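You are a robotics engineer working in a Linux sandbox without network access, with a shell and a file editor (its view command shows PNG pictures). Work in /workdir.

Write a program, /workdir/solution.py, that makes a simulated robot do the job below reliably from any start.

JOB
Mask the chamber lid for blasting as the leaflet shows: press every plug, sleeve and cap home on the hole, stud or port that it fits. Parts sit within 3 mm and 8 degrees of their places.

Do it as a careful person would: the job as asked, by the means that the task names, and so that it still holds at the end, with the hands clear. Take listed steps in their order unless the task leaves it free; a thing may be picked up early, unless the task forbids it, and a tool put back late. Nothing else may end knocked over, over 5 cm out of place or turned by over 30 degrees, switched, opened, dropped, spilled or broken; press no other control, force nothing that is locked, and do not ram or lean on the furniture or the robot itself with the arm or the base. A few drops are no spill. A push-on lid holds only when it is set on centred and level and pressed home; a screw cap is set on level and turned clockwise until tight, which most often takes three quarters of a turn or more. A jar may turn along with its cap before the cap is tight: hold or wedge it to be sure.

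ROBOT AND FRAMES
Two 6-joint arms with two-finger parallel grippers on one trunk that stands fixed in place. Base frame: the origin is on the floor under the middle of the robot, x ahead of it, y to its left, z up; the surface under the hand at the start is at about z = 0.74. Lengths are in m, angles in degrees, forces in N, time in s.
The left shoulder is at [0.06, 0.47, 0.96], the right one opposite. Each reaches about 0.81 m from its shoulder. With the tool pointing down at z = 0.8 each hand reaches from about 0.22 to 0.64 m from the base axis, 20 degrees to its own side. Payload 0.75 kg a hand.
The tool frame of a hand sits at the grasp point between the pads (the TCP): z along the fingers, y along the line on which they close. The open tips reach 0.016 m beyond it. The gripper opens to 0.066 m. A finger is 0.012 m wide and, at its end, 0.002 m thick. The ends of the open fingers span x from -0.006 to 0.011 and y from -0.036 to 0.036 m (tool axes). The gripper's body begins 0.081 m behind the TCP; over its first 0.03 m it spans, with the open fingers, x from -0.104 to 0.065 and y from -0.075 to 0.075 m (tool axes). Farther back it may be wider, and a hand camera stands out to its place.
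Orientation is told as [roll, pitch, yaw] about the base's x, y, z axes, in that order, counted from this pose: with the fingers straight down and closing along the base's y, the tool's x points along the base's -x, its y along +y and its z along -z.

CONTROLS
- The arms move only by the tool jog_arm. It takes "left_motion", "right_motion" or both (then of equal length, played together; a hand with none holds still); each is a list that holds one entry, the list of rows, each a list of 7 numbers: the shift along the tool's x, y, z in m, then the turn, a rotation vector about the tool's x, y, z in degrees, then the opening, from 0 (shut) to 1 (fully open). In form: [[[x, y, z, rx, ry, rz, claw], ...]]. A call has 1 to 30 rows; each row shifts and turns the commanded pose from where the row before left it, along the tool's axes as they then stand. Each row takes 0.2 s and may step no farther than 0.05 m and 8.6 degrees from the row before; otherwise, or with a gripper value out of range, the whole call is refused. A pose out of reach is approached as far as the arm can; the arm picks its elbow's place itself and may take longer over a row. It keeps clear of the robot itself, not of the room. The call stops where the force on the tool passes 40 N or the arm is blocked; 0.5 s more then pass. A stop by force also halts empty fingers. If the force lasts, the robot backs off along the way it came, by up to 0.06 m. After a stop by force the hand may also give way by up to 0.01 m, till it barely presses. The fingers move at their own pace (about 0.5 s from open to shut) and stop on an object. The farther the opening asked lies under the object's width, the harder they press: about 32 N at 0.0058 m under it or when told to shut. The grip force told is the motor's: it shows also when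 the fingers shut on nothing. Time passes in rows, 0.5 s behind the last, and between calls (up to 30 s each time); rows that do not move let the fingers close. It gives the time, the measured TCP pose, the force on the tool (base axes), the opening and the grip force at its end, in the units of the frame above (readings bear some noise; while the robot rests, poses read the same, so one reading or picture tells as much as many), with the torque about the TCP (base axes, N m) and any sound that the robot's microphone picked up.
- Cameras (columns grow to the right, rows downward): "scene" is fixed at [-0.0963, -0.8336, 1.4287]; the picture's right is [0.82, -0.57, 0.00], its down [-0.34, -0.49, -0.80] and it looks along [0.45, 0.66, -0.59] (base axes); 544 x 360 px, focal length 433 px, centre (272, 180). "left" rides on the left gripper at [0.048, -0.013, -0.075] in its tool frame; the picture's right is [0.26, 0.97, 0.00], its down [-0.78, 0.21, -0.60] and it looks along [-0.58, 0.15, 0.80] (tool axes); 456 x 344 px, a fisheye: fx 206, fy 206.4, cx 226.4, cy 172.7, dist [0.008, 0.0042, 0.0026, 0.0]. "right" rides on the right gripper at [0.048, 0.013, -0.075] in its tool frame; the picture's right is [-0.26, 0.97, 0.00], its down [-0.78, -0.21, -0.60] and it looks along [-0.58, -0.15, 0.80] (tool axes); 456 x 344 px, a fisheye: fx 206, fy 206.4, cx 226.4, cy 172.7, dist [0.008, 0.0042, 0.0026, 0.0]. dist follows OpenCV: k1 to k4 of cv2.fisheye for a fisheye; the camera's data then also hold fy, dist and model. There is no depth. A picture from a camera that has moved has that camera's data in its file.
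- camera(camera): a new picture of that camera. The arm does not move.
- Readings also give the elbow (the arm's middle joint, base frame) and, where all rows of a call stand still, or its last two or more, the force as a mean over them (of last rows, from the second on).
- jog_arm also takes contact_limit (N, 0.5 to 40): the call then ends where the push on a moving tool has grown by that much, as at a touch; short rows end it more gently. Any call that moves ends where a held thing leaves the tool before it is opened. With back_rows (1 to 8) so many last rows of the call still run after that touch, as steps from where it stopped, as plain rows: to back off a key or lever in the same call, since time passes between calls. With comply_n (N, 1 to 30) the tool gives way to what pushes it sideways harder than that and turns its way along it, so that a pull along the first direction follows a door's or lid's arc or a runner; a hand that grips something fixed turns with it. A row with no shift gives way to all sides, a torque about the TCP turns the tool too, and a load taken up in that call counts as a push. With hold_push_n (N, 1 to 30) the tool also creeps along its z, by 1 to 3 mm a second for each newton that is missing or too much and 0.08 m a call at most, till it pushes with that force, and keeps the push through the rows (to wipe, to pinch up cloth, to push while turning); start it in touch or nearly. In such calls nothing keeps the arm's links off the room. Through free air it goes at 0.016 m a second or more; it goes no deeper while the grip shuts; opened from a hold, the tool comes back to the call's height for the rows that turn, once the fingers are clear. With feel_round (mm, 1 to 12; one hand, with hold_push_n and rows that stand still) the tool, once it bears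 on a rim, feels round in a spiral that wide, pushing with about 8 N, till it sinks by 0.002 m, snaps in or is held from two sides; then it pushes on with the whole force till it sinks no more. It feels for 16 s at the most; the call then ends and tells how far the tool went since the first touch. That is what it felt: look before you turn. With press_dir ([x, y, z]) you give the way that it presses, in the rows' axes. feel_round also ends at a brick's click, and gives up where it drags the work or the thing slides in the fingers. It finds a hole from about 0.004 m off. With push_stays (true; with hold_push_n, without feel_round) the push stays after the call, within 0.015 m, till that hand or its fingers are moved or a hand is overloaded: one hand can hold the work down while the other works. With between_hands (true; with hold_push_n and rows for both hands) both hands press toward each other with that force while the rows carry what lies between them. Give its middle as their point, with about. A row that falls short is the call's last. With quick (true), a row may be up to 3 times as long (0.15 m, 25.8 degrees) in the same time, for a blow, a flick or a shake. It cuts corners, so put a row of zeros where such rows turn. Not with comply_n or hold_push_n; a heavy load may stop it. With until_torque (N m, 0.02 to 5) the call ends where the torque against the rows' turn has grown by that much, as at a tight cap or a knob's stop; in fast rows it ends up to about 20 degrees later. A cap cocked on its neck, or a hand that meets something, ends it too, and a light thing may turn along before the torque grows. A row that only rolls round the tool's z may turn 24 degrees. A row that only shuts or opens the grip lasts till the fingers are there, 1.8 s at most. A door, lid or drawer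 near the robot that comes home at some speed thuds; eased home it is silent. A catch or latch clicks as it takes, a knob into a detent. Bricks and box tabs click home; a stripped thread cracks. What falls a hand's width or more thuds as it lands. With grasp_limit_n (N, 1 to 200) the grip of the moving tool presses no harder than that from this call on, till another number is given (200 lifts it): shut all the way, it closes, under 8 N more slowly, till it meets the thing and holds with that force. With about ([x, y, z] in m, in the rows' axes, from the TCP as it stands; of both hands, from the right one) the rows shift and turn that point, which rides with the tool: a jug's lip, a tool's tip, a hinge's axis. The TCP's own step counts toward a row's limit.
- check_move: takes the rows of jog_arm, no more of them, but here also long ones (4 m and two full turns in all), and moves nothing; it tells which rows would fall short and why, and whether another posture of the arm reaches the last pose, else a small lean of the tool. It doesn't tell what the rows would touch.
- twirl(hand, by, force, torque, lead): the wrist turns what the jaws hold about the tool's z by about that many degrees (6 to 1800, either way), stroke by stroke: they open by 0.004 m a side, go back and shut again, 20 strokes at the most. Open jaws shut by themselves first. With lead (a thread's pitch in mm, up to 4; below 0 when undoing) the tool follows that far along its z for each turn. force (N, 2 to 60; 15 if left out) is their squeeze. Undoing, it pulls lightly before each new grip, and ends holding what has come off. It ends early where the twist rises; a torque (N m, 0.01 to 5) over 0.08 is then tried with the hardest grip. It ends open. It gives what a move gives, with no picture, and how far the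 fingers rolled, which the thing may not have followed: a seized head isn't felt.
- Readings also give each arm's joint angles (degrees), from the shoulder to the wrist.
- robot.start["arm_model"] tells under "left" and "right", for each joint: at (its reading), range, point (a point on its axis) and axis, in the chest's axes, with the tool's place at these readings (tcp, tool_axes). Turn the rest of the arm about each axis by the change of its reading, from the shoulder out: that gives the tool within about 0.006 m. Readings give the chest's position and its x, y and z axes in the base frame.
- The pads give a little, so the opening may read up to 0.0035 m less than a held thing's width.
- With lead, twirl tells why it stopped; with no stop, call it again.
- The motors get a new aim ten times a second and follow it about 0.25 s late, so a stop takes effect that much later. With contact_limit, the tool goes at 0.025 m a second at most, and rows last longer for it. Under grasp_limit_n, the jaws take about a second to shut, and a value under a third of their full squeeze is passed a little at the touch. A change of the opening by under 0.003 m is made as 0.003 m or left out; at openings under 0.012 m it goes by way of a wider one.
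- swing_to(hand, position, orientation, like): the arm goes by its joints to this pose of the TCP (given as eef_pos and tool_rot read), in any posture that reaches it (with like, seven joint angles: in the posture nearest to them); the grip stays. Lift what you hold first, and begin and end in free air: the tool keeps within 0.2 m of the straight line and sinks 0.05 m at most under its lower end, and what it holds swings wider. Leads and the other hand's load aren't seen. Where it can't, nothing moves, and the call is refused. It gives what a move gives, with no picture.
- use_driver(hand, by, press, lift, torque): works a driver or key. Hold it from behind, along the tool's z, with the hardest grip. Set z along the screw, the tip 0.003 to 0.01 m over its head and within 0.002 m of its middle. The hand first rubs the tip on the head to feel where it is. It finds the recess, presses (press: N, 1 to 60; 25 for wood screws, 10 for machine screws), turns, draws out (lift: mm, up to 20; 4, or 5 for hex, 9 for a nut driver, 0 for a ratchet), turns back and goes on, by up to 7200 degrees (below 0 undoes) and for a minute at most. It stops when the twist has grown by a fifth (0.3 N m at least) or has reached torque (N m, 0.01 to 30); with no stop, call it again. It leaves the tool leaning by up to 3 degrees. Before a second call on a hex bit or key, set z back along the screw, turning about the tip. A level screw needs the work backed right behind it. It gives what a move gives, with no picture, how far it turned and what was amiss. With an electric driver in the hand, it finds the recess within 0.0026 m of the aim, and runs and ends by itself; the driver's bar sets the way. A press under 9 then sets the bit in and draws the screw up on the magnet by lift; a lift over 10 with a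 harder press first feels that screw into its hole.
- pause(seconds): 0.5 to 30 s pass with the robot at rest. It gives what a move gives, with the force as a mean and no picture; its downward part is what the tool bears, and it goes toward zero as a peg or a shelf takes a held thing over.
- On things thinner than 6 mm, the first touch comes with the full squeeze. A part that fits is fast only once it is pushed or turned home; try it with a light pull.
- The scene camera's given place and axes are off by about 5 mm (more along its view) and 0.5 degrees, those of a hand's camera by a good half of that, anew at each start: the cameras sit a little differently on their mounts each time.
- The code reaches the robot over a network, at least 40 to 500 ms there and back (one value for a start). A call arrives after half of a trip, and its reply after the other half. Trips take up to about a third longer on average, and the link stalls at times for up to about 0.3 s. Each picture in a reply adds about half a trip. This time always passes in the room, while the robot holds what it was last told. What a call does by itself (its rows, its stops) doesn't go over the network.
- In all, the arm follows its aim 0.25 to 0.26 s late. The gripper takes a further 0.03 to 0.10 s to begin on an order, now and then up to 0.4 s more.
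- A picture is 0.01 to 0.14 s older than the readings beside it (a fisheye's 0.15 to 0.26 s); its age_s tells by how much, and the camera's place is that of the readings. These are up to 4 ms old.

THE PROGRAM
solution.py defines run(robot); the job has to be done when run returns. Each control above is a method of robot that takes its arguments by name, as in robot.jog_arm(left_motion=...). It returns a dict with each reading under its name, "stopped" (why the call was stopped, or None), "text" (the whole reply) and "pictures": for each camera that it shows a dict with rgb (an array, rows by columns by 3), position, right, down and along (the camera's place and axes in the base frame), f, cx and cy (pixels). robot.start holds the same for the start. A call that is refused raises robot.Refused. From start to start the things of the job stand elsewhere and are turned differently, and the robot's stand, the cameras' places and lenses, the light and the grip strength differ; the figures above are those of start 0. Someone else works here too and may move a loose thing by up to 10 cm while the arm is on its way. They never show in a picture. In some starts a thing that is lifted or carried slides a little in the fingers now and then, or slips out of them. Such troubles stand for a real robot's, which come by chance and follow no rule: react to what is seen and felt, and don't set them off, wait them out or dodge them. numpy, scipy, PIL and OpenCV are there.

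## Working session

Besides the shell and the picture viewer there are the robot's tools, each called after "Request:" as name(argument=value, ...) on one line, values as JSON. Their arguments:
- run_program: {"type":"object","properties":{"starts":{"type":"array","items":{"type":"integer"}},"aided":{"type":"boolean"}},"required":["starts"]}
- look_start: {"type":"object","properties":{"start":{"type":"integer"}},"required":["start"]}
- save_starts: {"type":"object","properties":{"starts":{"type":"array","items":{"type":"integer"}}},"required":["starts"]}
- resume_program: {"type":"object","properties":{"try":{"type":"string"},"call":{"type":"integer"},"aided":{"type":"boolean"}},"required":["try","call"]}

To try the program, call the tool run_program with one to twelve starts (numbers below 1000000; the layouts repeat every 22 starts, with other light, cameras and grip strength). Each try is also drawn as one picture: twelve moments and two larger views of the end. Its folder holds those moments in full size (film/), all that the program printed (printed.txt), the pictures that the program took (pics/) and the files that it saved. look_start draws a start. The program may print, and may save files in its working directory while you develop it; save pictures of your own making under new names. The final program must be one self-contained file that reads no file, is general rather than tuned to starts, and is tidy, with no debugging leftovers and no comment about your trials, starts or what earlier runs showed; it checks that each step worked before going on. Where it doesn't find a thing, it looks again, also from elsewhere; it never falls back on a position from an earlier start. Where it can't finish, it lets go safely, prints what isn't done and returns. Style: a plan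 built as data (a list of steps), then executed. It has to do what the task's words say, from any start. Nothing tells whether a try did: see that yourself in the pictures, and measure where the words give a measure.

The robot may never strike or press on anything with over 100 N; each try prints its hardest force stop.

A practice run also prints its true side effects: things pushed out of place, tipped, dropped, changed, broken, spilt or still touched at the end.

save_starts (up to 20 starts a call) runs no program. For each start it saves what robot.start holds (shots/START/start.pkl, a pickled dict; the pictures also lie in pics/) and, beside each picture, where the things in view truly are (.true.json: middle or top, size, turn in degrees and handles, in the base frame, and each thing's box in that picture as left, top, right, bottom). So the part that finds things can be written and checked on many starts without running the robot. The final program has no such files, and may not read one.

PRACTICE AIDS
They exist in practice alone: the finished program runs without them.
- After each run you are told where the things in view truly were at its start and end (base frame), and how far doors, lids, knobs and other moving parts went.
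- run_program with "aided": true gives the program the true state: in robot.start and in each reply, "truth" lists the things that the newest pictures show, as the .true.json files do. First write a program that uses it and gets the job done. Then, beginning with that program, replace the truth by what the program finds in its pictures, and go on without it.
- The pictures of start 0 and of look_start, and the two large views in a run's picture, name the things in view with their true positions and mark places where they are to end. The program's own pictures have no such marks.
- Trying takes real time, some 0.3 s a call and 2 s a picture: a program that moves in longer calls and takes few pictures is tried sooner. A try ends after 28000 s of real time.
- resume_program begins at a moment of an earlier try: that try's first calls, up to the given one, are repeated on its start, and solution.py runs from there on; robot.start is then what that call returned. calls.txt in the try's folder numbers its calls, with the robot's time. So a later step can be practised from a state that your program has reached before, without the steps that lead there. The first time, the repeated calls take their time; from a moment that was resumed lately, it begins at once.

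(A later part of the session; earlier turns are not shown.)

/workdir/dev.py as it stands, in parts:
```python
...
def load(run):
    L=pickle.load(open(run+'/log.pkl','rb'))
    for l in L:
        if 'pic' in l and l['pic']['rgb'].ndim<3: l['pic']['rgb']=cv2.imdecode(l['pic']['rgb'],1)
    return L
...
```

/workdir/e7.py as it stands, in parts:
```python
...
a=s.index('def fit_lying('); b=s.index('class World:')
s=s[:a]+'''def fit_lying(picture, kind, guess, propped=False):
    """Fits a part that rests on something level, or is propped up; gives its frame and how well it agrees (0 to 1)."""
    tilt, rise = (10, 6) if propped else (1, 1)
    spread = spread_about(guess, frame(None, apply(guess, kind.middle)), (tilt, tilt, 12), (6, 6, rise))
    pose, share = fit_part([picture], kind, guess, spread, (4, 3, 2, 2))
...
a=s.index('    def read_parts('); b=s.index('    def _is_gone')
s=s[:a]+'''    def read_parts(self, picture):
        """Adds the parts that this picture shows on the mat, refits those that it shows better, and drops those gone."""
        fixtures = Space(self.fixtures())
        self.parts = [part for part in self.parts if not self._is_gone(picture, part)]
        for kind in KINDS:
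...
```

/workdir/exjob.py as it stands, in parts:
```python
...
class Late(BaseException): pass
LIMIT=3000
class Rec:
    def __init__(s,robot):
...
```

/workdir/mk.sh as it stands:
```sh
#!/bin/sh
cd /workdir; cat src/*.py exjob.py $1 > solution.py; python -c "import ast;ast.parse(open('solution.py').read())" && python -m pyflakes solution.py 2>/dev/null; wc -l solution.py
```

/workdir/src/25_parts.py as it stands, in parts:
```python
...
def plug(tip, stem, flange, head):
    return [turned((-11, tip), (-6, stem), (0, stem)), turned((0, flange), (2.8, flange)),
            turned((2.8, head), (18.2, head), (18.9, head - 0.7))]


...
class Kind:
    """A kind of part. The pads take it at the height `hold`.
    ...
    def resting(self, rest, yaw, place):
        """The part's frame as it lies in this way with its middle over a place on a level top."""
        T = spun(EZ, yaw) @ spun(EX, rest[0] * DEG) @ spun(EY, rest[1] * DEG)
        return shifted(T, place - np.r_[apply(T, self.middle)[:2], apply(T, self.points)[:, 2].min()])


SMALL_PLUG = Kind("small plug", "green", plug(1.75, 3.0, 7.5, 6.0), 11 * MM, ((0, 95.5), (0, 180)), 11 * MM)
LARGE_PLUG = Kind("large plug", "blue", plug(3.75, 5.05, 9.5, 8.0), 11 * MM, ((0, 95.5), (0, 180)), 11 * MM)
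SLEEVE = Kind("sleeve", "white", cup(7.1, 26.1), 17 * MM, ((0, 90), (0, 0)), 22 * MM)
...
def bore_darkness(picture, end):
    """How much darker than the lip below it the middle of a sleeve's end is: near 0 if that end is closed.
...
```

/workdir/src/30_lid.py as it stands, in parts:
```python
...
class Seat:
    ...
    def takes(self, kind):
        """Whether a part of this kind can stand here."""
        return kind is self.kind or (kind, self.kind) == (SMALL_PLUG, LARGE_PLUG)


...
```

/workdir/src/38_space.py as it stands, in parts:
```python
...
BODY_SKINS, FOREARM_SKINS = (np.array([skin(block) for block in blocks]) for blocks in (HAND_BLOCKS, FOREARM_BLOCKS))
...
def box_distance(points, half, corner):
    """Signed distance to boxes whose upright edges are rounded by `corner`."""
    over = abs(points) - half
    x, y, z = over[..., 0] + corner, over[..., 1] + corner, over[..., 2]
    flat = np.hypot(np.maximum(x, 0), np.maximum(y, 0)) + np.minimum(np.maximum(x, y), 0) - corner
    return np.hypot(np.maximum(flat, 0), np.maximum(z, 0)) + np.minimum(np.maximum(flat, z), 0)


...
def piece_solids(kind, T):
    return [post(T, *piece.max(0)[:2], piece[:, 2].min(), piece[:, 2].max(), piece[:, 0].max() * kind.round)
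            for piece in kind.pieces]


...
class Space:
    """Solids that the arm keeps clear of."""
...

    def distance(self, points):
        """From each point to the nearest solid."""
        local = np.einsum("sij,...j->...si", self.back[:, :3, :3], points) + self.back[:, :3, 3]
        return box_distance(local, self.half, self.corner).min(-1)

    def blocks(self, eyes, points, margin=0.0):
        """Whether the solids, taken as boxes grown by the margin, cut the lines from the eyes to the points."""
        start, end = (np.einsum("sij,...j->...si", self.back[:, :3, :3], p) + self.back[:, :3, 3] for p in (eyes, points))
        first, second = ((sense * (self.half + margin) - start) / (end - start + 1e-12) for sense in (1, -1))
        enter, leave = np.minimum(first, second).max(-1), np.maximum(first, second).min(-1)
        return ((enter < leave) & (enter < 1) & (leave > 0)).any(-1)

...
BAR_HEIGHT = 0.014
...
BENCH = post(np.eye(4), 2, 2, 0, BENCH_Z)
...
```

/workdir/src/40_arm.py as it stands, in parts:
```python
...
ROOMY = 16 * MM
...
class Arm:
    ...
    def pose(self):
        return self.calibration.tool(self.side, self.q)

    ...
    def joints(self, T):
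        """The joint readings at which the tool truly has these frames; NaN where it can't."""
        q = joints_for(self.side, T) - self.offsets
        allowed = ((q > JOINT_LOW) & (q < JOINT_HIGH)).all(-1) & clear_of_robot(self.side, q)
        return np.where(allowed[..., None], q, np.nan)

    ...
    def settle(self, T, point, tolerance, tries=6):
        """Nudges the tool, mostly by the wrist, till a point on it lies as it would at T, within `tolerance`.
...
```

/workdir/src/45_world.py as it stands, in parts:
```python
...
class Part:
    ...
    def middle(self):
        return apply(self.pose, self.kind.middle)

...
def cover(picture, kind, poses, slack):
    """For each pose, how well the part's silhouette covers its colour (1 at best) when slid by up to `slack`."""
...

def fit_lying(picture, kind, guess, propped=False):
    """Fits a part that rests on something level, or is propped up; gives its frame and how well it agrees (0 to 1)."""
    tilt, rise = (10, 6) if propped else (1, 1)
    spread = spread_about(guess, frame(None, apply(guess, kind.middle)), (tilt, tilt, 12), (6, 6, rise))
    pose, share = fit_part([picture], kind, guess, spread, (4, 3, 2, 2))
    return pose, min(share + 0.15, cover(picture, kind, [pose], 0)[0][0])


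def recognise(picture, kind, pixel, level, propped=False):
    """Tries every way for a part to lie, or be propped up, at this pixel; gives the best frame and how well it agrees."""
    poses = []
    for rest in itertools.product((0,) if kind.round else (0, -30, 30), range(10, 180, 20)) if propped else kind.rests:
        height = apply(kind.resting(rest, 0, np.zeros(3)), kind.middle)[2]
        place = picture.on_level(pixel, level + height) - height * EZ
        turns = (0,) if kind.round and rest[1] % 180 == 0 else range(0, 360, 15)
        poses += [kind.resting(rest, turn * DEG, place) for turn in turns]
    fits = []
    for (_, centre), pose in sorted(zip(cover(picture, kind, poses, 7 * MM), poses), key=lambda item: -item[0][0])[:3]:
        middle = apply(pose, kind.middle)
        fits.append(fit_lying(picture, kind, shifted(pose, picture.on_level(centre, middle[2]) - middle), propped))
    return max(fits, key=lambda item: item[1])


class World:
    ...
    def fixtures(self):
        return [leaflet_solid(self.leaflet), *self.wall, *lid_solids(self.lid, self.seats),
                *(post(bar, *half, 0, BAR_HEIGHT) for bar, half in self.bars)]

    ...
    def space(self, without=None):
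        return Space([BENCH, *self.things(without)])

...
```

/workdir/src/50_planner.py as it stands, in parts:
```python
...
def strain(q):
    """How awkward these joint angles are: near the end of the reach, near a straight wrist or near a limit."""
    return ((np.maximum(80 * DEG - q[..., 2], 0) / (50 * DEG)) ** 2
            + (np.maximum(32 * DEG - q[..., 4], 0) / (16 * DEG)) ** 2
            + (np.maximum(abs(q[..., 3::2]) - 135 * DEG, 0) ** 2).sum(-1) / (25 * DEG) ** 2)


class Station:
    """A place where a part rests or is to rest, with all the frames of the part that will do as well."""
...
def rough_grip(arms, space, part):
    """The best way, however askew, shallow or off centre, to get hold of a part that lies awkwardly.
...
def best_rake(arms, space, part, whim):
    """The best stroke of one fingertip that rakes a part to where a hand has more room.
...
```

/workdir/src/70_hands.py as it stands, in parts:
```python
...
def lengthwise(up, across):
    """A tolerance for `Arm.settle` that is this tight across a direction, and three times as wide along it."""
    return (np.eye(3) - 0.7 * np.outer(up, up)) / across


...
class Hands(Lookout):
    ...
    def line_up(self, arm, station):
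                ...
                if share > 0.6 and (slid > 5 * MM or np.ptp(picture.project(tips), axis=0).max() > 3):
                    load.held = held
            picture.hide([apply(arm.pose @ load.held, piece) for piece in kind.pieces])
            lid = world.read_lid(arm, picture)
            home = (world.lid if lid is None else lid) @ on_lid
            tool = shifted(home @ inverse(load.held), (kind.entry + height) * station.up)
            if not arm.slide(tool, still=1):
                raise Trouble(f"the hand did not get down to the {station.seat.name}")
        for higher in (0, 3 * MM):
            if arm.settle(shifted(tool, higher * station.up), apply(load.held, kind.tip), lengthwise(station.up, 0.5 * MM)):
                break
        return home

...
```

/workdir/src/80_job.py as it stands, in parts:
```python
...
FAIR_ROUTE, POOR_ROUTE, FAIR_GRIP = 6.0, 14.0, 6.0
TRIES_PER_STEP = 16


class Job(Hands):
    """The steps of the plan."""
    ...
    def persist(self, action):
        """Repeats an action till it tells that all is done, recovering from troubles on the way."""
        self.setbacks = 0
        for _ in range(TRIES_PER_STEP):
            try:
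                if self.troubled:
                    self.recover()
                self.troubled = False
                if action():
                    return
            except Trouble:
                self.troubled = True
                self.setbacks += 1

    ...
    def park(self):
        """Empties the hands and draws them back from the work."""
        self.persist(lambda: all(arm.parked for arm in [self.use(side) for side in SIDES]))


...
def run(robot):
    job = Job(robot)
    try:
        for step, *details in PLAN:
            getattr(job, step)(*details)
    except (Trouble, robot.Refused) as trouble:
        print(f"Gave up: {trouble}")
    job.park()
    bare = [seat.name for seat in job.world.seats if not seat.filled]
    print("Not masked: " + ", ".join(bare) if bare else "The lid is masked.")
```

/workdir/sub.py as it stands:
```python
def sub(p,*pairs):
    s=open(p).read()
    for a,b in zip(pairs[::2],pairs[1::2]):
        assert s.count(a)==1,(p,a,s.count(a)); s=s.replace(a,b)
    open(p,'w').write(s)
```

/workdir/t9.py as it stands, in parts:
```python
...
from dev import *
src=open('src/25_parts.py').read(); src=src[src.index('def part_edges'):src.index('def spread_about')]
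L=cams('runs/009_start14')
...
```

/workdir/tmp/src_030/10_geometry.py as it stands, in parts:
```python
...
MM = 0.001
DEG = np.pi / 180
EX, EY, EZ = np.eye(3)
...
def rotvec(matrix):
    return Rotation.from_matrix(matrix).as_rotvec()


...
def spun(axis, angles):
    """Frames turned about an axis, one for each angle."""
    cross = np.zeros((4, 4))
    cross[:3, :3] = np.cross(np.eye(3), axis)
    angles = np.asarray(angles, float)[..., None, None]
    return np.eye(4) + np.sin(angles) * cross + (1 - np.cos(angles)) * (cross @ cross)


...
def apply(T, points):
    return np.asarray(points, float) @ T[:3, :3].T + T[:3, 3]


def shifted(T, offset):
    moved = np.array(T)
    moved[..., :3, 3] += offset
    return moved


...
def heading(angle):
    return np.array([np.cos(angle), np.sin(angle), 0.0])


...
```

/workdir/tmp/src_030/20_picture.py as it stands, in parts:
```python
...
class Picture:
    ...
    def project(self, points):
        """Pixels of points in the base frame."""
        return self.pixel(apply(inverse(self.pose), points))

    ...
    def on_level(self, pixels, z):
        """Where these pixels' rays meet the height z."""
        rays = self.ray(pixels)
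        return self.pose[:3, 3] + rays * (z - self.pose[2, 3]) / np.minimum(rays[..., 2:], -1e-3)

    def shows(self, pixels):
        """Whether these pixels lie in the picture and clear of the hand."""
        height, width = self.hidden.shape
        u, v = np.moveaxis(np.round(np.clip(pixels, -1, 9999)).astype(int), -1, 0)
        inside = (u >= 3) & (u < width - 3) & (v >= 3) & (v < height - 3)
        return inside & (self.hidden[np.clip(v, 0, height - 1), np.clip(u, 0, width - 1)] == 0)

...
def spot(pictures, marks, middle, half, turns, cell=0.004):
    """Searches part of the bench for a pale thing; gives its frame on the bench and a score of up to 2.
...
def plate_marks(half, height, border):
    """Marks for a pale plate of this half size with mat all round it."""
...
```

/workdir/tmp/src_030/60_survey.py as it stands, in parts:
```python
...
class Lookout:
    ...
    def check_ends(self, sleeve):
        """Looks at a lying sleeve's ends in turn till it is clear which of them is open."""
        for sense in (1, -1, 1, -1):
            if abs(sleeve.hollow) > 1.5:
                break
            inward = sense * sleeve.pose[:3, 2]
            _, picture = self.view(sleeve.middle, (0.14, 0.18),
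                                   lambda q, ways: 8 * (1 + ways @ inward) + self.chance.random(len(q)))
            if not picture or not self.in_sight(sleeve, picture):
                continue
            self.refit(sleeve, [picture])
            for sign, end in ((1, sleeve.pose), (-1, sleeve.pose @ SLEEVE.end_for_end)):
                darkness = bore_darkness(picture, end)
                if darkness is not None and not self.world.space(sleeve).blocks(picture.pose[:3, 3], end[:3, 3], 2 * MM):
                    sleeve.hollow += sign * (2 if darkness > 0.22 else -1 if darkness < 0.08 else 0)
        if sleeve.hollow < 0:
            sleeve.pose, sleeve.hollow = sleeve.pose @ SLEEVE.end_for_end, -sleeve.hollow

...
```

View /workdir/tmp/a.png

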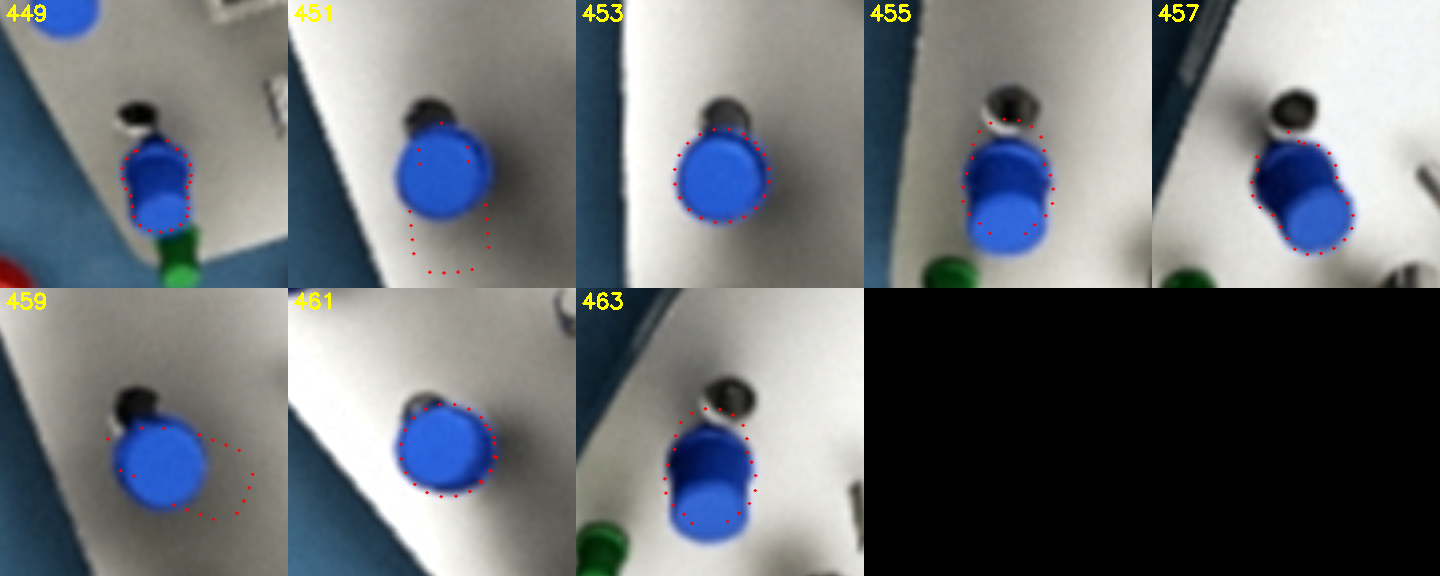

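```bash
cd /workdir && python - <<'E'
from sub import sub
sub('src/25_parts.py',
'SMALL_PLUG = Kind("small plug", "green", plug(1.75, 3.0, 7.5, 6.0), 11 * MM, ((0, 95.5), (0, 180)), 11 * MM)',
'PLUG_RESTS = ((0, 95.5), (0, 180), (0, 0))\nSMALL_PLUG = Kind("small plug", "green", plug(1.75, 3.0, 7.5, 6.0), 11 * MM, PLUG_RESTS, 11 * MM)',
'plug(3.75, 5.05, 9.5, 8.0), 11 * MM, ((0, 95.5), (0, 180)), 11 * MM)','plug(3.75, 5.05, 9.5, 8.0), 11 * MM, PLUG_RESTS, 11 * MM)')
E
cp -r src tmp/src_032; cat src/10_geometry.py src/20_picture.py; sed -n 60,200p src/30_lid.py
```

```text
"""Masks the chamber lid: plugs, sleeves and caps are found, turned upright and pressed home."""
import functools
import itertools
from dataclasses import dataclass, replace

import cv2
import numpy as np
from scipy.sparse.csgraph import dijkstra
from scipy.spatial.transform import Rotation

MM = 0.001
DEG = np.pi / 180
EX, EY, EZ = np.eye(3)


# ---------------------------------------------------------------- rigid geometry

def unit(v):
    v = np.asarray(v, float)
    return v / (np.linalg.norm(v, axis=-1, keepdims=True) + 1e-12)


def rot(vector):
    """Rotation matrix of a rotation vector."""
    return cv2.Rodrigues(np.asarray(vector, float))[0]


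def rotvec(matrix):
    return Rotation.from_matrix(matrix).as_rotvec()


def frame(rotation=None, position=None):
    T = np.eye(4)
    if rotation is not None:
        T[:3, :3] = rotation
    if position is not None:
        T[:3, 3] = position
    return T


def spun(axis, angles):
    """Frames turned about an axis, one for each angle."""
    cross = np.zeros((4, 4))
    cross[:3, :3] = np.cross(np.eye(3), axis)
    angles = np.asarray(angles, float)[..., None, None]
    return np.eye(4) + np.sin(angles) * cross + (1 - np.cos(angles)) * (cross @ cross)


def inverse(T):
    return np.linalg.inv(T)


def apply(T, points):
    return np.asarray(points, float) @ T[:3, :3].T + T[:3, 3]


def shifted(T, offset):
    moved = np.array(T)
    moved[..., :3, 3] += offset
    return moved


def twist(x):
    """Frame of six numbers: a rotation vector and a shift."""
    return frame(rot(x[:3]), x[3:6])


def untwist(T):
    return np.r_[rotvec(T[:3, :3]), T[:3, 3]]


def angle_between(a, b):
    return float(np.arccos(np.clip(unit(a) @ unit(b), -1, 1)))


def turn_onto(a, b):
    """The least rotation that takes direction a to direction b."""
    return rot(unit(np.cross(a, b)) * angle_between(a, b))


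def heading(angle):
    return np.array([np.cos(angle), np.sin(angle), 0.0])


def circle(radius, count, z=0.0):
    a = np.arange(count) * 2 * np.pi / count
    return np.stack([radius * np.cos(a), radius * np.sin(a), np.full(count, z)], 1)


# ---------------------------------------------------------------- arm kinematics
# Joints: waist, shoulder, elbow, forearm roll, wrist pitch, wrist roll, all in the right arm's sense.

SIDES = ("left", "right")
TOOL_DOWN = frame(np.diag([-1.0, 1.0, -1.0]))
SHOULDER = {"left": np.array([0.06, 0.47, 0.96]), "right": np.array([0.06, -0.47, 0.96])}
JOINT_SENSE = {"left": np.array([-1, 1, 1, -1, 1, -1]), "right": np.ones(6)}
JOINT_AXES = np.array([EZ, EY, EY, EZ, EY, EZ])
UPPER_ARM, FOREARM, HAND_LENGTH = np.array([0.05955, 0.0, 0.3]), 0.3, 0.1998
LINKS = [frame(None, link) for link in (0, UPPER_ARM, 0, FOREARM * EZ, 0, HAND_LENGTH * EZ)]


def chain(side, q):
    """The frame at the end of each link, from the shoulder to the tool."""
    frames = [frame(None, SHOULDER[side])]
    for k, (axis, link) in enumerate(zip(JOINT_AXES, LINKS)):
        frames.append(frames[-1] @ spun(axis, q[..., k]) @ link)
    return frames


def forward(side, q):
    return chain(side, q)[-1]


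def jacobian(side, q, point=(0, 0, 0)):
    """Rows: the shift of a point given in the tool's frame, then the tool's turn, for each joint's turn."""
    frames = np.array(chain(side, q))
    axes = np.einsum("kij,kj->ki", frames[:-1, :3, :3], JOINT_AXES)
    return np.vstack([np.cross(axes, apply(frames[-1], point) - frames[:-1, :3, 3]).T, axes.T])


def joints_for(side, T):
    """Elbow-up joint angles for tool frames; NaN where one is out of reach."""
    x, y, z = np.moveaxis(T[..., :3, 3] - HAND_LENGTH * T[..., :3, 2] - SHOULDER[side], -1, 0)
    upper, crank = np.linalg.norm(UPPER_ARM), np.arctan2(UPPER_ARM[0], UPPER_ARM[2])
    cosine = (x * x + y * y + z * z - upper ** 2 - FOREARM ** 2) / (2 * upper * FOREARM)
    bend = np.arccos(np.where(abs(cosine) < 1, cosine, np.nan))
    waist = np.arctan2(y, x)
    lift = np.arctan2(np.hypot(x, y), z) - np.arctan2(FOREARM * np.sin(bend), upper + FOREARM * cosine)
    M = spun(EY, -lift - bend) @ spun(EZ, -waist) @ T
    return np.stack([waist, lift - crank, bend + crank, np.arctan2(M[..., 1, 2], M[..., 0, 2]),
                     np.arccos(np.clip(M[..., 2, 2], -1, 1)), np.arctan2(M[..., 2, 1], -M[..., 2, 0])], -1)


def gravity_torque(side, q):
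    """Roughly what each joint carries of the arm's own weight (N m)."""
    frames = np.array(chain(side, q))
    axes, points = np.einsum("kij,kj->ki", frames[:-1, :3, :3], JOINT_AXES), frames[:, :3, 3]
    masses = ((0.4 * points[1] + 0.6 * points[2], 0.8, 2), ((points[2] + points[4]) / 2, 0.7, 3),
              (apply(frames[-1], -0.11 * EZ), 0.9, 6))
    torque = np.zeros(6)
    for centre, mass, carriers in masses:
        moments = np.cross(centre - points[:carriers], -9.8 * mass * EZ)
        torque[:carriers] += (axes[:carriers] * moments).sum(1)
    return torque


# ---------------------------------------------------------------- pictures

CAMERA_MOUNT = {
    "left": frame(Rotation.from_matrix([[0.2556, -0.7757, -0.5771], [0.9668, 0.2049, 0.1528],
                                        [0.0, -0.597, 0.8023]]).as_matrix(), [0.048, -0.0125, -0.075]),
    "right": frame(Rotation.from_matrix([[-0.2556, -0.7757, -0.5771], [0.9668, -0.2049, -0.1528],
                                         [0.0, -0.597, 0.8023]]).as_matrix(), [0.048, 0.0125, -0.075]),
}
FISHEYE_RIM = 222
GAMMA = 2.2
BENCH_Z = 0.74


class Picture:
    """A picture with its lens. `pose` is the camera's frame as best known, `doubt` how far it may be turned."""

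    def __init__(self, data, doubt=0.5 * DEG):
        self.doubt, self.taken = doubt, None
        self.rgb = np.ascontiguousarray(data["rgb"])
        axes = np.array([data["right"], data["down"], data["along"]]).T
        self.pose = frame(Rotation.from_matrix(axes).as_matrix(), data["position"])
        self.focal = np.array([data["f"], data.get("fy", data["f"])])
        self.centre = np.array([data["cx"], data["cy"]]) - 0.5
        self.dist = data["dist"] if data.get("model") == "fisheye" else None
        self.smooth = cv2.GaussianBlur(self.rgb.astype(np.float32), (0, 0), 0.6)
        self.scores = {}
        self.hidden = np.zeros(self.rgb.shape[:2], np.uint8)
        if self.dist is not None:
            rows, columns = np.indices(self.hidden.shape)
            self.hidden[np.hypot(columns - self.centre[0], rows - self.centre[1]) > FISHEYE_RIM] = 1

    def _stretch(self, angle):
        k, square = self.dist, angle * angle
        return 1 + square * (k[0] + square * (k[1] + square * (k[2] + square * k[3])))

    def pixel(self, points):
        """Pixels of points in the camera's frame."""
        if self.dist is None:
            return points[..., :2] / np.maximum(points[..., 2:], 1e-6) * self.focal + self.centre
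        radius = np.hypot(points[..., 0], points[..., 1]) + 1e-12
        angle = np.arctan2(radius, points[..., 2])
        return points[..., :2] * (angle * self._stretch(angle) / radius)[..., None] * self.focal + self.centre

    def project(self, points):
        """Pixels of points in the base frame."""
        return self.pixel(apply(inverse(self.pose), points))

    def ray(self, pixels):
        """Directions, in the base frame, in which these pixels look."""
        flat = (np.asarray(pixels, float) - self.centre) / self.focal
        radius = np.linalg.norm(flat, axis=-1, keepdims=True) + 1e-12
        angle = np.arctan(radius)
        if self.dist is not None:
            for _ in range(8):
                angle = radius / self._stretch(angle)
        return np.concatenate([flat * np.sin(angle) / radius, np.cos(angle)], -1) @ self.pose[:3, :3].T

    def on_level(self, pixels, z):
        """Where these pixels' rays meet the height z."""
        rays = self.ray(pixels)
        return self.pose[:3, 3] + rays * (z - self.pose[2, 3]) / np.minimum(rays[..., 2:], -1e-3)

    def shows(self, pixels):
        """Whether these pixels lie in the picture and clear of the hand."""
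        height, width = self.hidden.shape
        u, v = np.moveaxis(np.round(np.clip(pixels, -1, 9999)).astype(int), -1, 0)
        inside = (u >= 3) & (u < width - 3) & (v >= 3) & (v < height - 3)
        return inside & (self.hidden[np.clip(v, 0, height - 1), np.clip(u, 0, width - 1)] == 0)

    def hide(self, bodies):
        """Marks what lies behind these convex bodies as hidden."""
        for points in bodies:
            hull = cv2.convexHull(np.round(self.project(points)).astype(np.int32))
            cv2.fillConvexPoly(self.hidden, hull, 1)
            cv2.polylines(self.hidden, [hull], True, 1, 2)

    def screen(self, space, middle, radius):
        """Marks as hidden what the solids of a space hide of a ball."""
        distance, eye = self.range_to(middle), self.pose[:3, 3]
        pixels = np.argwhere(self.hidden == 0)[:, ::-1]
        pixels = pixels[abs(pixels - self.project(middle)).max(1) < 1.5 * self.focal[0] * radius / distance]
        u, v = pixels[space.blocks(eye, eye + (distance - radius / 2) * self.ray(pixels))].T
        self.hidden[v, u] = 1

    def range_to(self, points):
        return np.linalg.norm(points - self.pose[:3, 3], axis=-1)

    def sample(self, image, pixels):
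        pixels = pixels.astype(np.float32)
        return cv2.remap(image, pixels[..., 0], pixels[..., 1], cv2.INTER_LINEAR)

    def score(self, colour):
        if colour not in self.scores:
            self.scores[colour] = colour_score(self.smooth, colour).astype(np.float32)
        return self.scores[colour]

    def sharp(self):
        return self.rgb.astype(np.float32)

    def paleness(self):
        """Near 1 on white and grey, near -1 on the blue mat; and where that can be told."""
        rgb = self.smooth
        top, bottom = rgb.max(2), rgb.min(2)
        blue = np.clip(((rgb[..., 2] - rgb[..., 0]) / (rgb[..., 2] + 10) - 0.12) / 0.15, 0, 1)
        lit = (1 - np.clip((85 - top) / 25, 0, 1) * (1 - blue)) * (top > 35)
        grey = np.clip((bottom / (top + 1) - 0.55) / 0.15, 0, 1)
        return ((1 - blue) * grey - blue).astype(np.float32), lit.astype(np.float32)


def mosaic(pictures, grid):
    """The paleness at these points, from the pictures that show them best; 0 where none does."""
    total, weights = 0, 0.15 / 0.04 ** 2
    for picture in pictures:
        pixels = picture.project(grid)
        pale, lit = (picture.sample(image, pixels) for image in picture.paleness)
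        weight = lit * picture.shows(pixels) / (0.002 + picture.range_to(grid) * picture.doubt) ** 2
        total, weights = total + weight * pale, weights + weight
    return (total / weights).astype(np.float32)


def grey_edges(pictures, grid):
    """Where, along each axis of a level grid, these pictures agree on a step from darker grey to lighter (up to 1)."""
    total, weights = 0, 1.0
    for picture in pictures:
        pixels = picture.project(grid)
        rgb = picture.sample(picture.smooth, pixels)
        grey = picture.shows(pixels) & (rgb.min(2) > 0.65 * rgb.max(2))
        weight = cv2.erode(grey.astype(np.uint8), np.ones((5, 5))) * unit(picture.pose[:3, 3] - grid)[..., 2] ** 4
        fine, coarse = (cv2.GaussianBlur(grey * rgb.mean(2), (0, 0), blur)
                        / (cv2.GaussianBlur(1.0 * grey, (0, 0), blur) + 1e-3) for blur in (0.7, 5))
        slopes = np.array(np.gradient(fine - coarse))
        total, weights = total + weight * slopes / np.hypot(np.hypot(*slopes), 6), weights + weight
    return (total / weights).astype(np.float32)


def spot(pictures, marks, middle, half, turns, cell=0.004):
    """Searches part of the bench for a pale thing; gives its frame on the bench and a score of up to 2.

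    `marks` are rows (x, y, height, weight) in the thing's frame: pale where the weight is positive, else mat.
    """
    reach = int(np.hypot(*marks[:, :2].T).max() / cell) + 2
    axes = [m + cell * np.arange(-int(h / cell) - reach, int(h / cell) + reach + 1) for m, h in zip(middle, half)]
    grid = np.stack([*np.meshgrid(*axes, indexing="ij"), np.full((len(axes[0]), len(axes[1])), BENCH_Z)], -1)
    views = {height: mosaic(pictures, grid + height * EZ) for height in np.unique(marks[:, 2])}
    found = []
    for turn in turns:
        cells = np.round(apply(spun(EZ, turn), marks[:, :3])[:, :2] / cell).astype(int) + reach
        score = 0
        for height, view in views.items():
            kernel, level = np.zeros((2 * reach + 1, 2 * reach + 1), np.float32), marks[:, 2] == height
            np.add.at(kernel, tuple(cells[level].T), marks[level, 3])
            score = score + cv2.matchTemplate(view, kernel, cv2.TM_CCORR)
        at = np.array(np.unravel_index(score.argmax(), score.shape))
        found.append((frame(rot(turn * EZ), grid[tuple(at + reach)]), float(score.max())))
    return max(found, key=lambda item: item[1])


def plate_marks(half, height, border):
    """Marks for a pale plate of this half size with mat all round it."""
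    axes = [np.arange(-h - border, h + border, 0.002) + 0.001 for h in half]
    flat = np.stack(np.meshgrid(*axes), -1).reshape(-1, 2)
    gap = (abs(flat) - half).max(1)
    plate, round_it = gap < 0, gap > 0.003
    return np.c_[flat, np.full(len(flat), height), plate / plate.sum() - round_it / round_it.sum()]


def find_edges(picture, image, pixels, normals, reach, least):
    """Looks along each normal for the steepest fall of `image`; gives the offsets and which are sound."""
    steps = np.arange(-reach - 1.5, reach + 1.51, 0.5)
    line = (pixels[:, None] + steps[None, :, None] * normals[:, None]).astype(np.float32)
    profile = cv2.remap(image, line[..., 0], line[..., 1], cv2.INTER_CUBIC)
    fall, steps = profile[:, :-4] - profile[:, 4:], steps[2:-2]
    best = 1 + (fall * np.exp(-0.5 * (steps / reach) ** 2))[:, 1:-1].argmax(1)
    before, peak, after = (fall[np.arange(len(best)), best + k] for k in (-1, 0, 1))
    offsets = steps[best] + 0.5 * np.clip(0.5 * (before - after) / np.minimum(before - 2 * peak + after, -1e-6), -1, 1)
    sound = (peak > least) & (peak >= before) & (peak >= after)
    return offsets, sound & picture.shows(pixels + offsets[:, None] * normals)


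def edge_slopes(picture, T, points, normals):
    """How far each point's pixel moves along its normal for a small twist of the frame T (in the camera's)."""
    base = picture.pixel(apply(T, points))
    return np.stack([((picture.pixel(apply(T @ twist(1e-5 * e), points)) - base) * normals).sum(1) / 1e-5
                     for e in np.eye(6)], 1)
            outward.append(way)
    faces = [EZ] * len(points)
    for seat in seats:
        for radius, sense in () if seat.filled else seat.rings:
            ways = circle(1, 10 if radius < 0.007 else 16) @ seat.mouth[:3, :3].T
            points += list(seat.mouth[:3, 3] + radius * ways)
            outward += list(sense * ways)
            faces += [seat.mouth[:3, 2]] * len(ways)
    return np.array(points), np.array(outward), np.array(faces)


def fit_lid(picture, edges, guess, spread, reaches):
    """Fits the lid's edges in a picture, starting from `guess`, the lid's frame in the camera's.

    `spread` is the guess's covariance. Gives the frame, the information that the picture holds on it,
    and the share of the visible edge points that agree.
    """
    points, outward, faces = edges
    white = picture.smooth.min(2)
    prior = np.zeros((7, 7))
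    prior[:6, :6], prior[6, 6] = np.linalg.inv(spread), 1 / 0.15 ** 2
    T, bloom = guess, EDGE_BLOOM
    for reach in reaches:
        pixels = picture.pixel(apply(T, points))
        along = picture.pixel(apply(T, points + 1e-4 * np.cross(faces, outward))) - pixels
        normals = unit(along[:, ::-1] * [-1, 1])
        facing = (unit(inverse(T)[:3, 3] - points) * faces).sum(1) > 0.12
        visible = facing & picture.shows(pixels)
        if reach > 6:
            visible &= (abs(points[:, :2]) > LID_HALF - LID_CORNER / 2).any(1) & (points[:, 2] == 0)
        offsets, sound = find_edges(picture, white, pixels, normals, reach, 18)
        use = sound & visible
        J = np.c_[edge_slopes(picture, T, points[use], normals[use]), np.ones(use.sum())]
        drift, step = np.r_[untwist(inverse(guess) @ T), bloom - EDGE_BLOOM], np.zeros(7)
        for scale in (reach, reach / 2, reach / 4, reach / 5, reach / 5):
            miss = offsets[use] - bloom - J @ step
            weights = 1 / (1 + (miss / max(scale, 0.4)) ** 2) ** 2 / max(EDGE_NOISE, reach / 3) ** 2
            information = J.T @ (J * weights[:, None])
            step = np.linalg.solve(information + prior, J.T @ (weights * (offsets[use] - bloom)) - prior @ drift)
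        T, bloom = T @ twist(step), bloom + step[6]
    information[6, 6] += prior[6, 6]
    information = information[:6, :6] - np.outer(information[:6, 6], information[6, :6]) / information[6, 6]
    return T, information, (abs(miss) < 0.8).sum() / max(visible.sum(), 60)


class Calibration:
    """The lid's place, and each arm's joint offsets and camera mount, fitted to the views of the lid."""

    ARM_SPREAD = np.r_[np.array([2.5, 1.5, 1.5, 5, 2, 2]) * DEG, [0.3 * DEG] * 3, [2.5 * MM] * 3]
    FLOOR = np.diag(np.r_[[0.08 * DEG] * 3, [0.25 * MM] * 3] ** 2)
    SLOT = {"left": 4, "right": 16}

    def __init__(self, lid):
        self.restart(lid)

    def restart(self, lid):
        self.start = np.r_[rotvec(lid[:3, :3])[2], lid[:3, 3], np.zeros(24)]
        self.prior = np.diag(np.r_[5 * DEG, 0.02, 0.02, 0.4 * MM, self.ARM_SPREAD, self.ARM_SPREAD] ** -2.0)
        self.x = self.start.copy()
        self.covariance = np.linalg.inv(self.prior)
        self.views = []

    def lid(self, x=None):
        x = self.x if x is None else x
        return frame(rot(x[0] * EZ), x[1:4])

    def offsets(self, side, x=None):
        return (self.x if x is None else x)[self.SLOT[side]:][:6]

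    def mount(self, side, x=None):
        return CAMERA_MOUNT[side] @ twist((self.x if x is None else x)[self.SLOT[side] + 6:])

    def tool(self, side, q, x=None):
        """The tool's true frame at these joint readings."""
        return forward(side, q + self.offsets(side, x))

    def camera(self, side, q, x=None):
        return self.tool(side, q, x) @ self.mount(side, x)

    def _lid_in_camera(self, side, q, x):
        return inverse(self.camera(side, q, x)) @ self.lid(x)

    def _linearised(self, side, q):
        T = self._lid_in_camera(side, q, self.x)
        back, J = inverse(T), np.zeros((6, len(self.x)))
        for k in (*range(4), *range(self.SLOT[side], self.SLOT[side] + 12)):
            D = back @ self._lid_in_camera(side, q, self.x + 1e-6 * np.eye(len(self.x))[k])
            J[:, k] = np.array([D[2, 1], D[0, 2], D[1, 0], *D[:3, 3]]) / 1e-6
        return T, J

    def pin(self):
        """Keeps the lid where it is now thought to be, so that all else can be mapped against it."""
        self.start[:4] = self.x[:4]
        self.prior[:4, :4] *= 1e4

    def expect(self, side, q):
        """The lid's frame in the camera's at these joint readings, and its covariance."""
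        T, J = self._linearised(side, q)
        return T, J @ self.covariance @ J.T + self.FLOOR

    def add(self, side, q, T, information):
        weight = np.linalg.inv(np.linalg.inv(information + np.eye(6)) + self.FLOOR)
        self.views.append((side, q, T, weight))
        for _ in range(2):
            H, g = self.prior.copy(), self.prior @ (self.start - self.x)
            for side, q, T, weight in self.views:
                expected, J = self._linearised(side, q)
                miss = untwist(inverse(expected) @ T)
                weight = weight / (1 + (miss @ weight @ miss / 40) * (len(self.views) > 4))
                H += J.T @ weight @ J
                g += J.T @ weight @ miss
            self.covariance = np.linalg.inv(H)
            self.x = self.x + self.covariance @ g
```

```bash
cd /workdir && awk 'length>120{print FILENAME":"FNR": "$0}' src/*.py
```

```text
src/38_space.py:93:         start, end = (np.einsum("sij,...j->...si", self.back[:, :3, :3], p) + self.back[:, :3, 3] for p in (eyes, points))
src/40_arm.py:159:                 count = int(max(abs(goal - self.q).max() / (8 * DEG), (np.linalg.norm(end - start) + 2 * height) / 0.03))
src/40_arm.py:261:         azimuth, tilt, roll = (a.ravel() * DEG for a in np.meshgrid(np.arange(0, 360, 20), tilts, np.arange(0, 360, 30)))
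src/45_world.py:83:     """Tries every way for a part to lie, or be propped up, at this pixel; gives the best frame and how well it agrees."""
src/45_world.py:174:             bar, score = spot(pictures, plate_marks(half, BAR_HEIGHT, 0.012), apply(self.lid, [-0.05, sense * 0.31, 0])[:2],
src/45_world.py:179:         """Adds the parts that this picture shows on the mat, refits those that it shows better, and drops those gone."""
src/45_world.py:273:             if seat.takes(kind) and not seat.filled and np.linalg.norm(picture.on_level(pixel, middle[2]) - middle) < 9 * MM:
src/45_world.py:278:             if -9 * MM < fixtures.distance(points).min() < 0.03 and picture.shows(picture.project(points)).mean() > 0.55:
src/60_survey.py:154:                 if darkness is not None and not self.world.space(sleeve).blocks(picture.pose[:3, 3], end[:3, 3], 2 * MM):
src/70_hands.py:51:         for (_, centre), pose in sorted(zip(cover(picture, kind, poses, 10 * MM), poses), key=lambda item: -item[0][0])[:3]:
src/70_hands.py:107:                 if np.linalg.norm(change[:3, :3] - np.eye(3)) > 0.35 or np.linalg.norm((change @ tool - tool)[:3, 3]) > 14 * MM:
src/70_hands.py:193:             foot = np.r_[middle[:2], min(apply(stance, points)[:, 2].min(), apply(stance, BODY_SKINS)[..., 2].min() - 6 * MM)]
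src/70_hands.py:197:             drawbacks += [(middle - foot)[2] / (1.5 * MM) + (tilt / 70) ** 2 + 9 * standing] * len(turned_round) * len(spots)
src/70_hands.py:200:         good = np.flatnonzero((abs(arm.joints(shifted(tools, 0.05 * EZ)) - q).max(1) < 45 * DEG) & (tools[:, 2, 2] < -0.3))
src/70_hands.py:205:         costs = np.array(drawbacks)[good] + strain(q) + 6 * (1 - gap / ROOMY) ** 2 + 0.3 * np.linalg.norm(q - arm.q, axis=1)
src/70_hands.py:268:             if arm.settle(shifted(tool, higher * station.up), apply(load.held, kind.tip), lengthwise(station.up, 0.5 * MM)):
src/80_job.py:25:             stops += [Station(kind, kind.resting(rest, turn * DEG, place), cost=0.5 + rank * kind.round) for turn in turns]
src/80_job.py:55:         others = [other for other in world.parts if other is not part and np.linalg.norm(other.middle - part.middle) < 0.12]
src/80_job.py:57:             bare_cost, bare_side, bare_tool, bare_opening = rough_grip(self.arms, Space([BENCH, *world.fixtures()]), part)
src/80_job.py:64:             _, rake_side, tools = best_rake(self.arms, world.space(part), part, lambda: self.setbacks * self.chance.random())
src/80_job.py:101:         arm.load.held = shifted(centred, (apply(arm.load.held, kind.hold * EZ) - apply(centred, kind.hold * EZ)) * [1, 0, 1])
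src/80_job.py:165:                 for seat in sorted(filled, key=lambda seat: Space(piece_solids(seat.kind, seat.home)).distance(place))[:4]:
```

```bash
cd /workdir && python - <<'E'
from sub import sub
sub('src/38_space.py',
'''    def distance(self, points):
        """From each point to the nearest solid."""
        local = np.einsum("sij,...j->...si", self.back[:, :3, :3], points) + self.back[:, :3, 3]
        return box_distance(local, self.half, self.corner).min(-1)
''','''    def _local(self, points):
        return np.einsum("sij,...j->...si", self.back[:, :3, :3], points) + self.back[:, :3, 3]

    def distance(self, points):
        """From each point to the nearest solid."""
        return box_distance(self._local(points), self.half, self.corner).min(-1)
''',
'''(np.einsum("sij,...j->...si", self.back[:, :3, :3], p) + self.back[:, :3, 3] for p in (eyes, points))''','self._local(eyes), self._local(points)')
sub('src/40_arm.py',
'''                count = int(max(abs(goal - self.q).max() / (8 * DEG), (np.linalg.norm(end - start) + 2 * height) / 0.03))
''','''                length = np.linalg.norm(end - start) + 2 * height
                count = int(max(abs(goal - self.q).max() / (8 * DEG), length / 0.03))
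''',
'''        azimuth, tilt, roll = (a.ravel() * DEG for a in np.meshgrid(np.arange(0, 360, 20), tilts, np.arange(0, 360, 30)))
''','''        grid = np.meshgrid(np.arange(0, 360, 20), tilts, np.arange(0, 360, 30))
        azimuth, tilt, roll = (angles.ravel() * DEG for angles in grid)
''')
sub('src/45_world.py',
'''"""Tries every way for a part to lie, or be propped up, at this pixel; gives the best frame and how well it agrees."""''',
'''"""Tries every way for a part to lie, or be propped up, at this pixel; gives the best as `fit_lying` does."""''',
'''def fit_lying(''','''def best_covers(picture, kind, poses, slack):
    """The three poses that cover best, each with the pixel that its middle has to be slid to."""
    ranked = sorted(zip(cover(picture, kind, poses, slack), poses), key=lambda item: -item[0][0])
    return [(pose, centre) for (_, centre), pose in ranked[:3]]


def fit_lying(''',
'''    for (_, centre), pose in sorted(zip(cover(picture, kind, poses, 7 * MM), poses), key=lambda item: -item[0][0])[:3]:
''','''    for pose, centre in best_covers(picture, kind, poses, 7 * MM):
''',
'''            bar, score = spot(pictures, plate_marks(half, BAR_HEIGHT, 0.012), apply(self.lid, [-0.05, sense * 0.31, 0])[:2],
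                              (0.16, 0.14), np.arange(-90, 90, 2) * DEG, 0.002)
''','''            beside = apply(self.lid, [-0.05, sense * 0.31, 0])[:2]
            bar, score = spot(pictures, plate_marks(half, BAR_HEIGHT, 0.012), beside, (0.16, 0.14),
                              np.arange(-90, 90, 2) * DEG, 0.002)
''',
'''"""Adds the parts that this picture shows on the mat, refits those that it shows better, and drops those gone."""''',
'''"""Adds the parts that this picture shows on the mat, refits those it shows better, forgets those gone."""''',
'''            if seat.takes(kind) and not seat.filled and np.linalg.norm(picture.on_level(pixel, middle[2]) - middle) < 9 * MM:
''','''            near = np.linalg.norm(picture.on_level(pixel, middle[2]) - middle) < 9 * MM
            if near and seat.takes(kind) and not seat.filled:
''',
'''            if -9 * MM < fixtures.distance(points).min() < 0.03 and picture.shows(picture.project(points)).mean() > 0.55:
''','''            shown = picture.shows(picture.project(points)).mean()
            if -9 * MM < fixtures.distance(points).min() < 0.03 and shown > 0.55:
''')
sub('src/60_survey.py',
'''                darkness = bore_darkness(picture, end)
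                if darkness is not None and not self.world.space(sleeve).blocks(picture.pose[:3, 3], end[:3, 3], 2 * MM):
''','''                darkness = bore_darkness(picture, end)
                hidden = self.world.space(sleeve).blocks(picture.pose[:3, 3], end[:3, 3], 2 * MM)
                if darkness is not None and not hidden:
''')
sub('src/70_hands.py',
'''        for (_, centre), pose in sorted(zip(cover(picture, kind, poses, 10 * MM), poses), key=lambda item: -item[0][0])[:3]:
''','''        for pose, centre in best_covers(picture, kind, poses, 10 * MM):
''',
'''                if np.linalg.norm(change[:3, :3] - np.eye(3)) > 0.35 or np.linalg.norm((change @ tool - tool)[:3, 3]) > 14 * MM:
''','''                turn, shift = rotvec(change[:3, :3]), (change @ tool - tool)[:3, 3]
                if np.linalg.norm(turn) > 14 * DEG or np.linalg.norm(shift) > 14 * MM:
''',
'''            foot = np.r_[middle[:2], min(apply(stance, points)[:, 2].min(), apply(stance, BODY_SKINS)[..., 2].min() - 6 * MM)]
            standing = load.part.kind.tall and abs((stance @ load.held)[2, 2]) > 0.75
            turned_round = spun(EZ, np.arange(0, 360, 10) * DEG) @ shifted(stance, -foot)
            tools += [shifted(turned_round, place) for place in spots]
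            drawbacks += [(middle - foot)[2] / (1.5 * MM) + (tilt / 70) ** 2 + 9 * standing] * len(turned_round) * len(spots)
        tools = np.vstack(tools)
        q = arm.joints(tools)
        good = np.flatnonzero((abs(arm.joints(shifted(tools, 0.05 * EZ)) - q).max(1) < 45 * DEG) & (tools[:, 2, 2] < -0.3))
''','''            foot = min(apply(stance, points)[:, 2].min(), apply(stance, BODY_SKINS)[..., 2].min() - 6 * MM)
            standing = load.part.kind.tall and abs((stance @ load.held)[2, 2]) > 0.75
            drawback = (middle[2] - foot) / (1.5 * MM) + (tilt / 70) ** 2 + 9 * standing
            turned_round = spun(EZ, np.arange(0, 360, 10) * DEG) @ shifted(stance, -np.r_[middle[:2], foot])
            tools += [shifted(turned_round, place) for place in spots]
            drawbacks += [drawback] * len(turned_round) * len(spots)
        tools = np.vstack(tools)
        q, above = arm.joints(tools), arm.joints(shifted(tools, 0.05 * EZ))
        good = np.flatnonzero((abs(above - q).max(1) < 45 * DEG) & (tools[:, 2, 2] < -0.3))
''',
'''        costs = np.array(drawbacks)[good] + strain(q) + 6 * (1 - gap / ROOMY) ** 2 + 0.3 * np.linalg.norm(q - arm.q, axis=1)
        return tools[good[np.argmin(costs + (whim + self.setbacks / 2) * self.chance.random(len(q)))]]
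''','''        costs = np.array(drawbacks)[good] + strain(q) + 6 * (1 - gap / ROOMY) ** 2
        costs += 0.3 * np.linalg.norm(q - arm.q, axis=1) + (whim + self.setbacks / 2) * self.chance.random(len(q))
        return tools[good[costs.argmin()]]
''',
'''        for higher in (0, 3 * MM):
            if arm.settle(shifted(tool, higher * station.up), apply(load.held, kind.tip), lengthwise(station.up, 0.5 * MM)):
''','''        tip = apply(load.held, kind.tip)
        for higher in (0, 3 * MM):
            if arm.settle(shifted(tool, higher * station.up), tip, lengthwise(station.up, 0.5 * MM)):
''')
sub('src/80_job.py',
'''            stops += [Station(kind, kind.resting(rest, turn * DEG, place), cost=0.5 + rank * kind.round) for turn in turns]
''','''            stops += [Station(kind, kind.resting(rest, turn * DEG, place), cost=0.5 + rank * kind.round)
                      for turn in turns]
''',
'''        others = [other for other in world.parts if other is not part and np.linalg.norm(other.middle - part.middle) < 0.12]
''','''        others = [other for other in world.parts if 0 < np.linalg.norm(other.middle - part.middle) < 0.12]
''',
'''            bare_cost, bare_side, bare_tool, bare_opening = rough_grip(self.arms, Space([BENCH, *world.fixtures()]), part)
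''','''            bare = Space([BENCH, *world.fixtures()])
            bare_cost, bare_side, bare_tool, bare_opening = rough_grip(self.arms, bare, part)
''',
'''best_rake(self.arms, world.space(part), part, lambda: self.setbacks * self.chance.random())
''','''best_rake(self.arms, world.space(part), part,
                                            lambda: self.setbacks * self.chance.random())
''',
'''        arm.load.held = shifted(centred, (apply(arm.load.held, kind.hold * EZ) - apply(centred, kind.hold * EZ)) * [1, 0, 1])
''','''        offset = apply(arm.load.held, kind.hold * EZ) - apply(centred, kind.hold * EZ)
        arm.load.held = shifted(centred, offset * [1, 0, 1])
''',
'''                for seat in sorted(filled, key=lambda seat: Space(piece_solids(seat.kind, seat.home)).distance(place))[:4]:
                    seat.upset = True
''','''                distances = [Space(piece_solids(seat.kind, seat.home)).distance(place) for seat in filled]
                for nearest in np.argsort(distances)[:4]:
                    filled[nearest].upset = True
''',
'''TRIES_PER_STEP = 16
''','''TRIES_PER_STEP = 16
# Besides a step that did not work, a picture that shows too little may leave a fit without a solution.
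MISHAPS = (Trouble, ValueError, cv2.error)
''',
"            except Trouble:\n","            except MISHAPS:\n",
'''        """Empties the hands and draws them back from the work."""
''','''        """Empties the hands and draws them back from the work."""
        self.troubled |= any(arm.load for arm in self.arms.values())
''',
"except (Trouble, robot.Refused) as trouble:","except (*MISHAPS, robot.Refused) as trouble:")
E
awk 'length>120{print FILENAME":"FNR": "$0}' src/*.py; cat src/*.py > tmp/clean.py; python -m pyflakes tmp/clean.py; python - <<'E'
import ast,re,collections
s=open('/workdir/tmp/clean.py').read(); t=ast.parse(s)
used=collections.Counter()
for n in ast.walk(t):
    if isinstance(n,ast.Name) and isinstance(n.ctx,ast.Load): used[n.id]+=1
    if isinstance(n,ast.Attribute) and isinstance(n.ctx,ast.Load): used[n.attr]+=1
for n in ast.walk(t):
    nm=n.name if isinstance(n,(ast.FunctionDef,ast.ClassDef)) else n.id if isinstance(n,ast.Name) and isinstance(n.ctx,ast.Store) else n.attr if isinstance(n,ast.Attribute) and isinstance(n.ctx,ast.Store) else None
    if nm and not used[nm] and nm not in('_','__init__','__post_init__'): print('unused',nm,n.lineno)
for f in ast.walk(t):
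    if isinstance(f,ast.FunctionDef):
        ld={n.id for n in ast.walk(f) if isinstance(n,ast.Name) and isinstance(n.ctx,ast.Load)}
        for n in ast.walk(f):
            nm=n.id if isinstance(n,ast.Name) and isinstance(n.ctx,ast.Store) else n.arg if isinstance(n,ast.arg) else None
            if nm and nm not in ld and nm not in('_','self'): print('local',f.name,nm)
import builtins
defd={n.id for n in ast.walk(t) if isinstance(n,ast.Name) and isinstance(n.ctx,ast.Store)}|{n.name for n in ast.walk(t) if isinstance(n,(ast.FunctionDef,ast.ClassDef))}|{n.arg for n in ast.walk(t) if isinstance(n,ast.arg)}|set(dir(builtins))
print({n.id for n in ast.walk(t) if isinstance(n,ast.Name)}-defd)
import symtable
top=symtable.symtable(s,'x','exec'); G={x.get_name() for x in top.get_symbols() if x.is_assigned() or x.is_imported()}|set(dir(builtins))
def go(tb):
    for x in tb.get_symbols():
        if x.is_global() and x.get_name() not in G: print('undefined',tb.get_name(),x.get_name())
    for c in tb.get_children(): go(c)
go(top)
E
grep -n "#" tmp/clean.py
```

```text
unused heading 81
unused run 2466
unused survey 1806
unused gather 2426
{'dijkstra', 'functools', 'trouble', 'itertools', 'replace', 'dataclass', 'cv2', 'np', 'Rotation'}
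16:# ---------------------------------------------------------------- rigid geometry
90:# ---------------------------------------------------------------- arm kinematics
91:# Joints: waist, shoulder, elbow, forearm roll, wrist pitch, wrist roll, all in the right arm's sense.
147:# ---------------------------------------------------------------- pictures
335:# ---------------------------------------------------------------- the parts
336:# A part's frame: z up as it sits on the lid, origin where the mouth of its seat then lies.
557:# ---------------------------------------------------------------- the lid
558:# The lid's frame: origin in the middle of its top, x away from the robot, y along its length, z up.
729:# ---------------------------------------------------------------- room for the hand
879:# ---------------------------------------------------------------- moving an arm
1017:        # The controller ignores tiny changes of its aim; a slight roll of the wrist makes it take them up.
1149:# ---------------------------------------------------------------- what lies on the bench
1449:# ---------------------------------------------------------------- choosing grips and regrasps
1457:# Where a raking fingertip starts: how far behind the part's middle and below its top, as shares; and the drawback.
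1490:            depth /= 3.5  # Fingertips that reach farther past the flange would land on the slot's collar.
1705:# ---------------------------------------------------------------- looking round
1913:# ---------------------------------------------------------------- handling the parts
1918:# Pushes: a force, and the radius of the circles that the hand makes meanwhile.
2275:# ---------------------------------------------------------------- the job
2280:# Besides a step that did not work, a picture that shows too little may leave a fit without a solution.
2462:# The seats stand in the leaflet's order, and come up a second time in case one is still bare.
python3.13: No module named pyflakes
```

```bash
cd /workdir && python - <<'E'
from sub import sub
sub('src/10_geometry.py','''def heading(angle):
    return np.array([np.cos(angle), np.sin(angle), 0.0])


''','')
sub('exjob.py','LIMIT=3000\n','LIMIT=3000; MISHAPS=(Trouble,)\n')
E
./mk.sh
cp -r src tmp/src_033
```

```text
2567 solution.py
```

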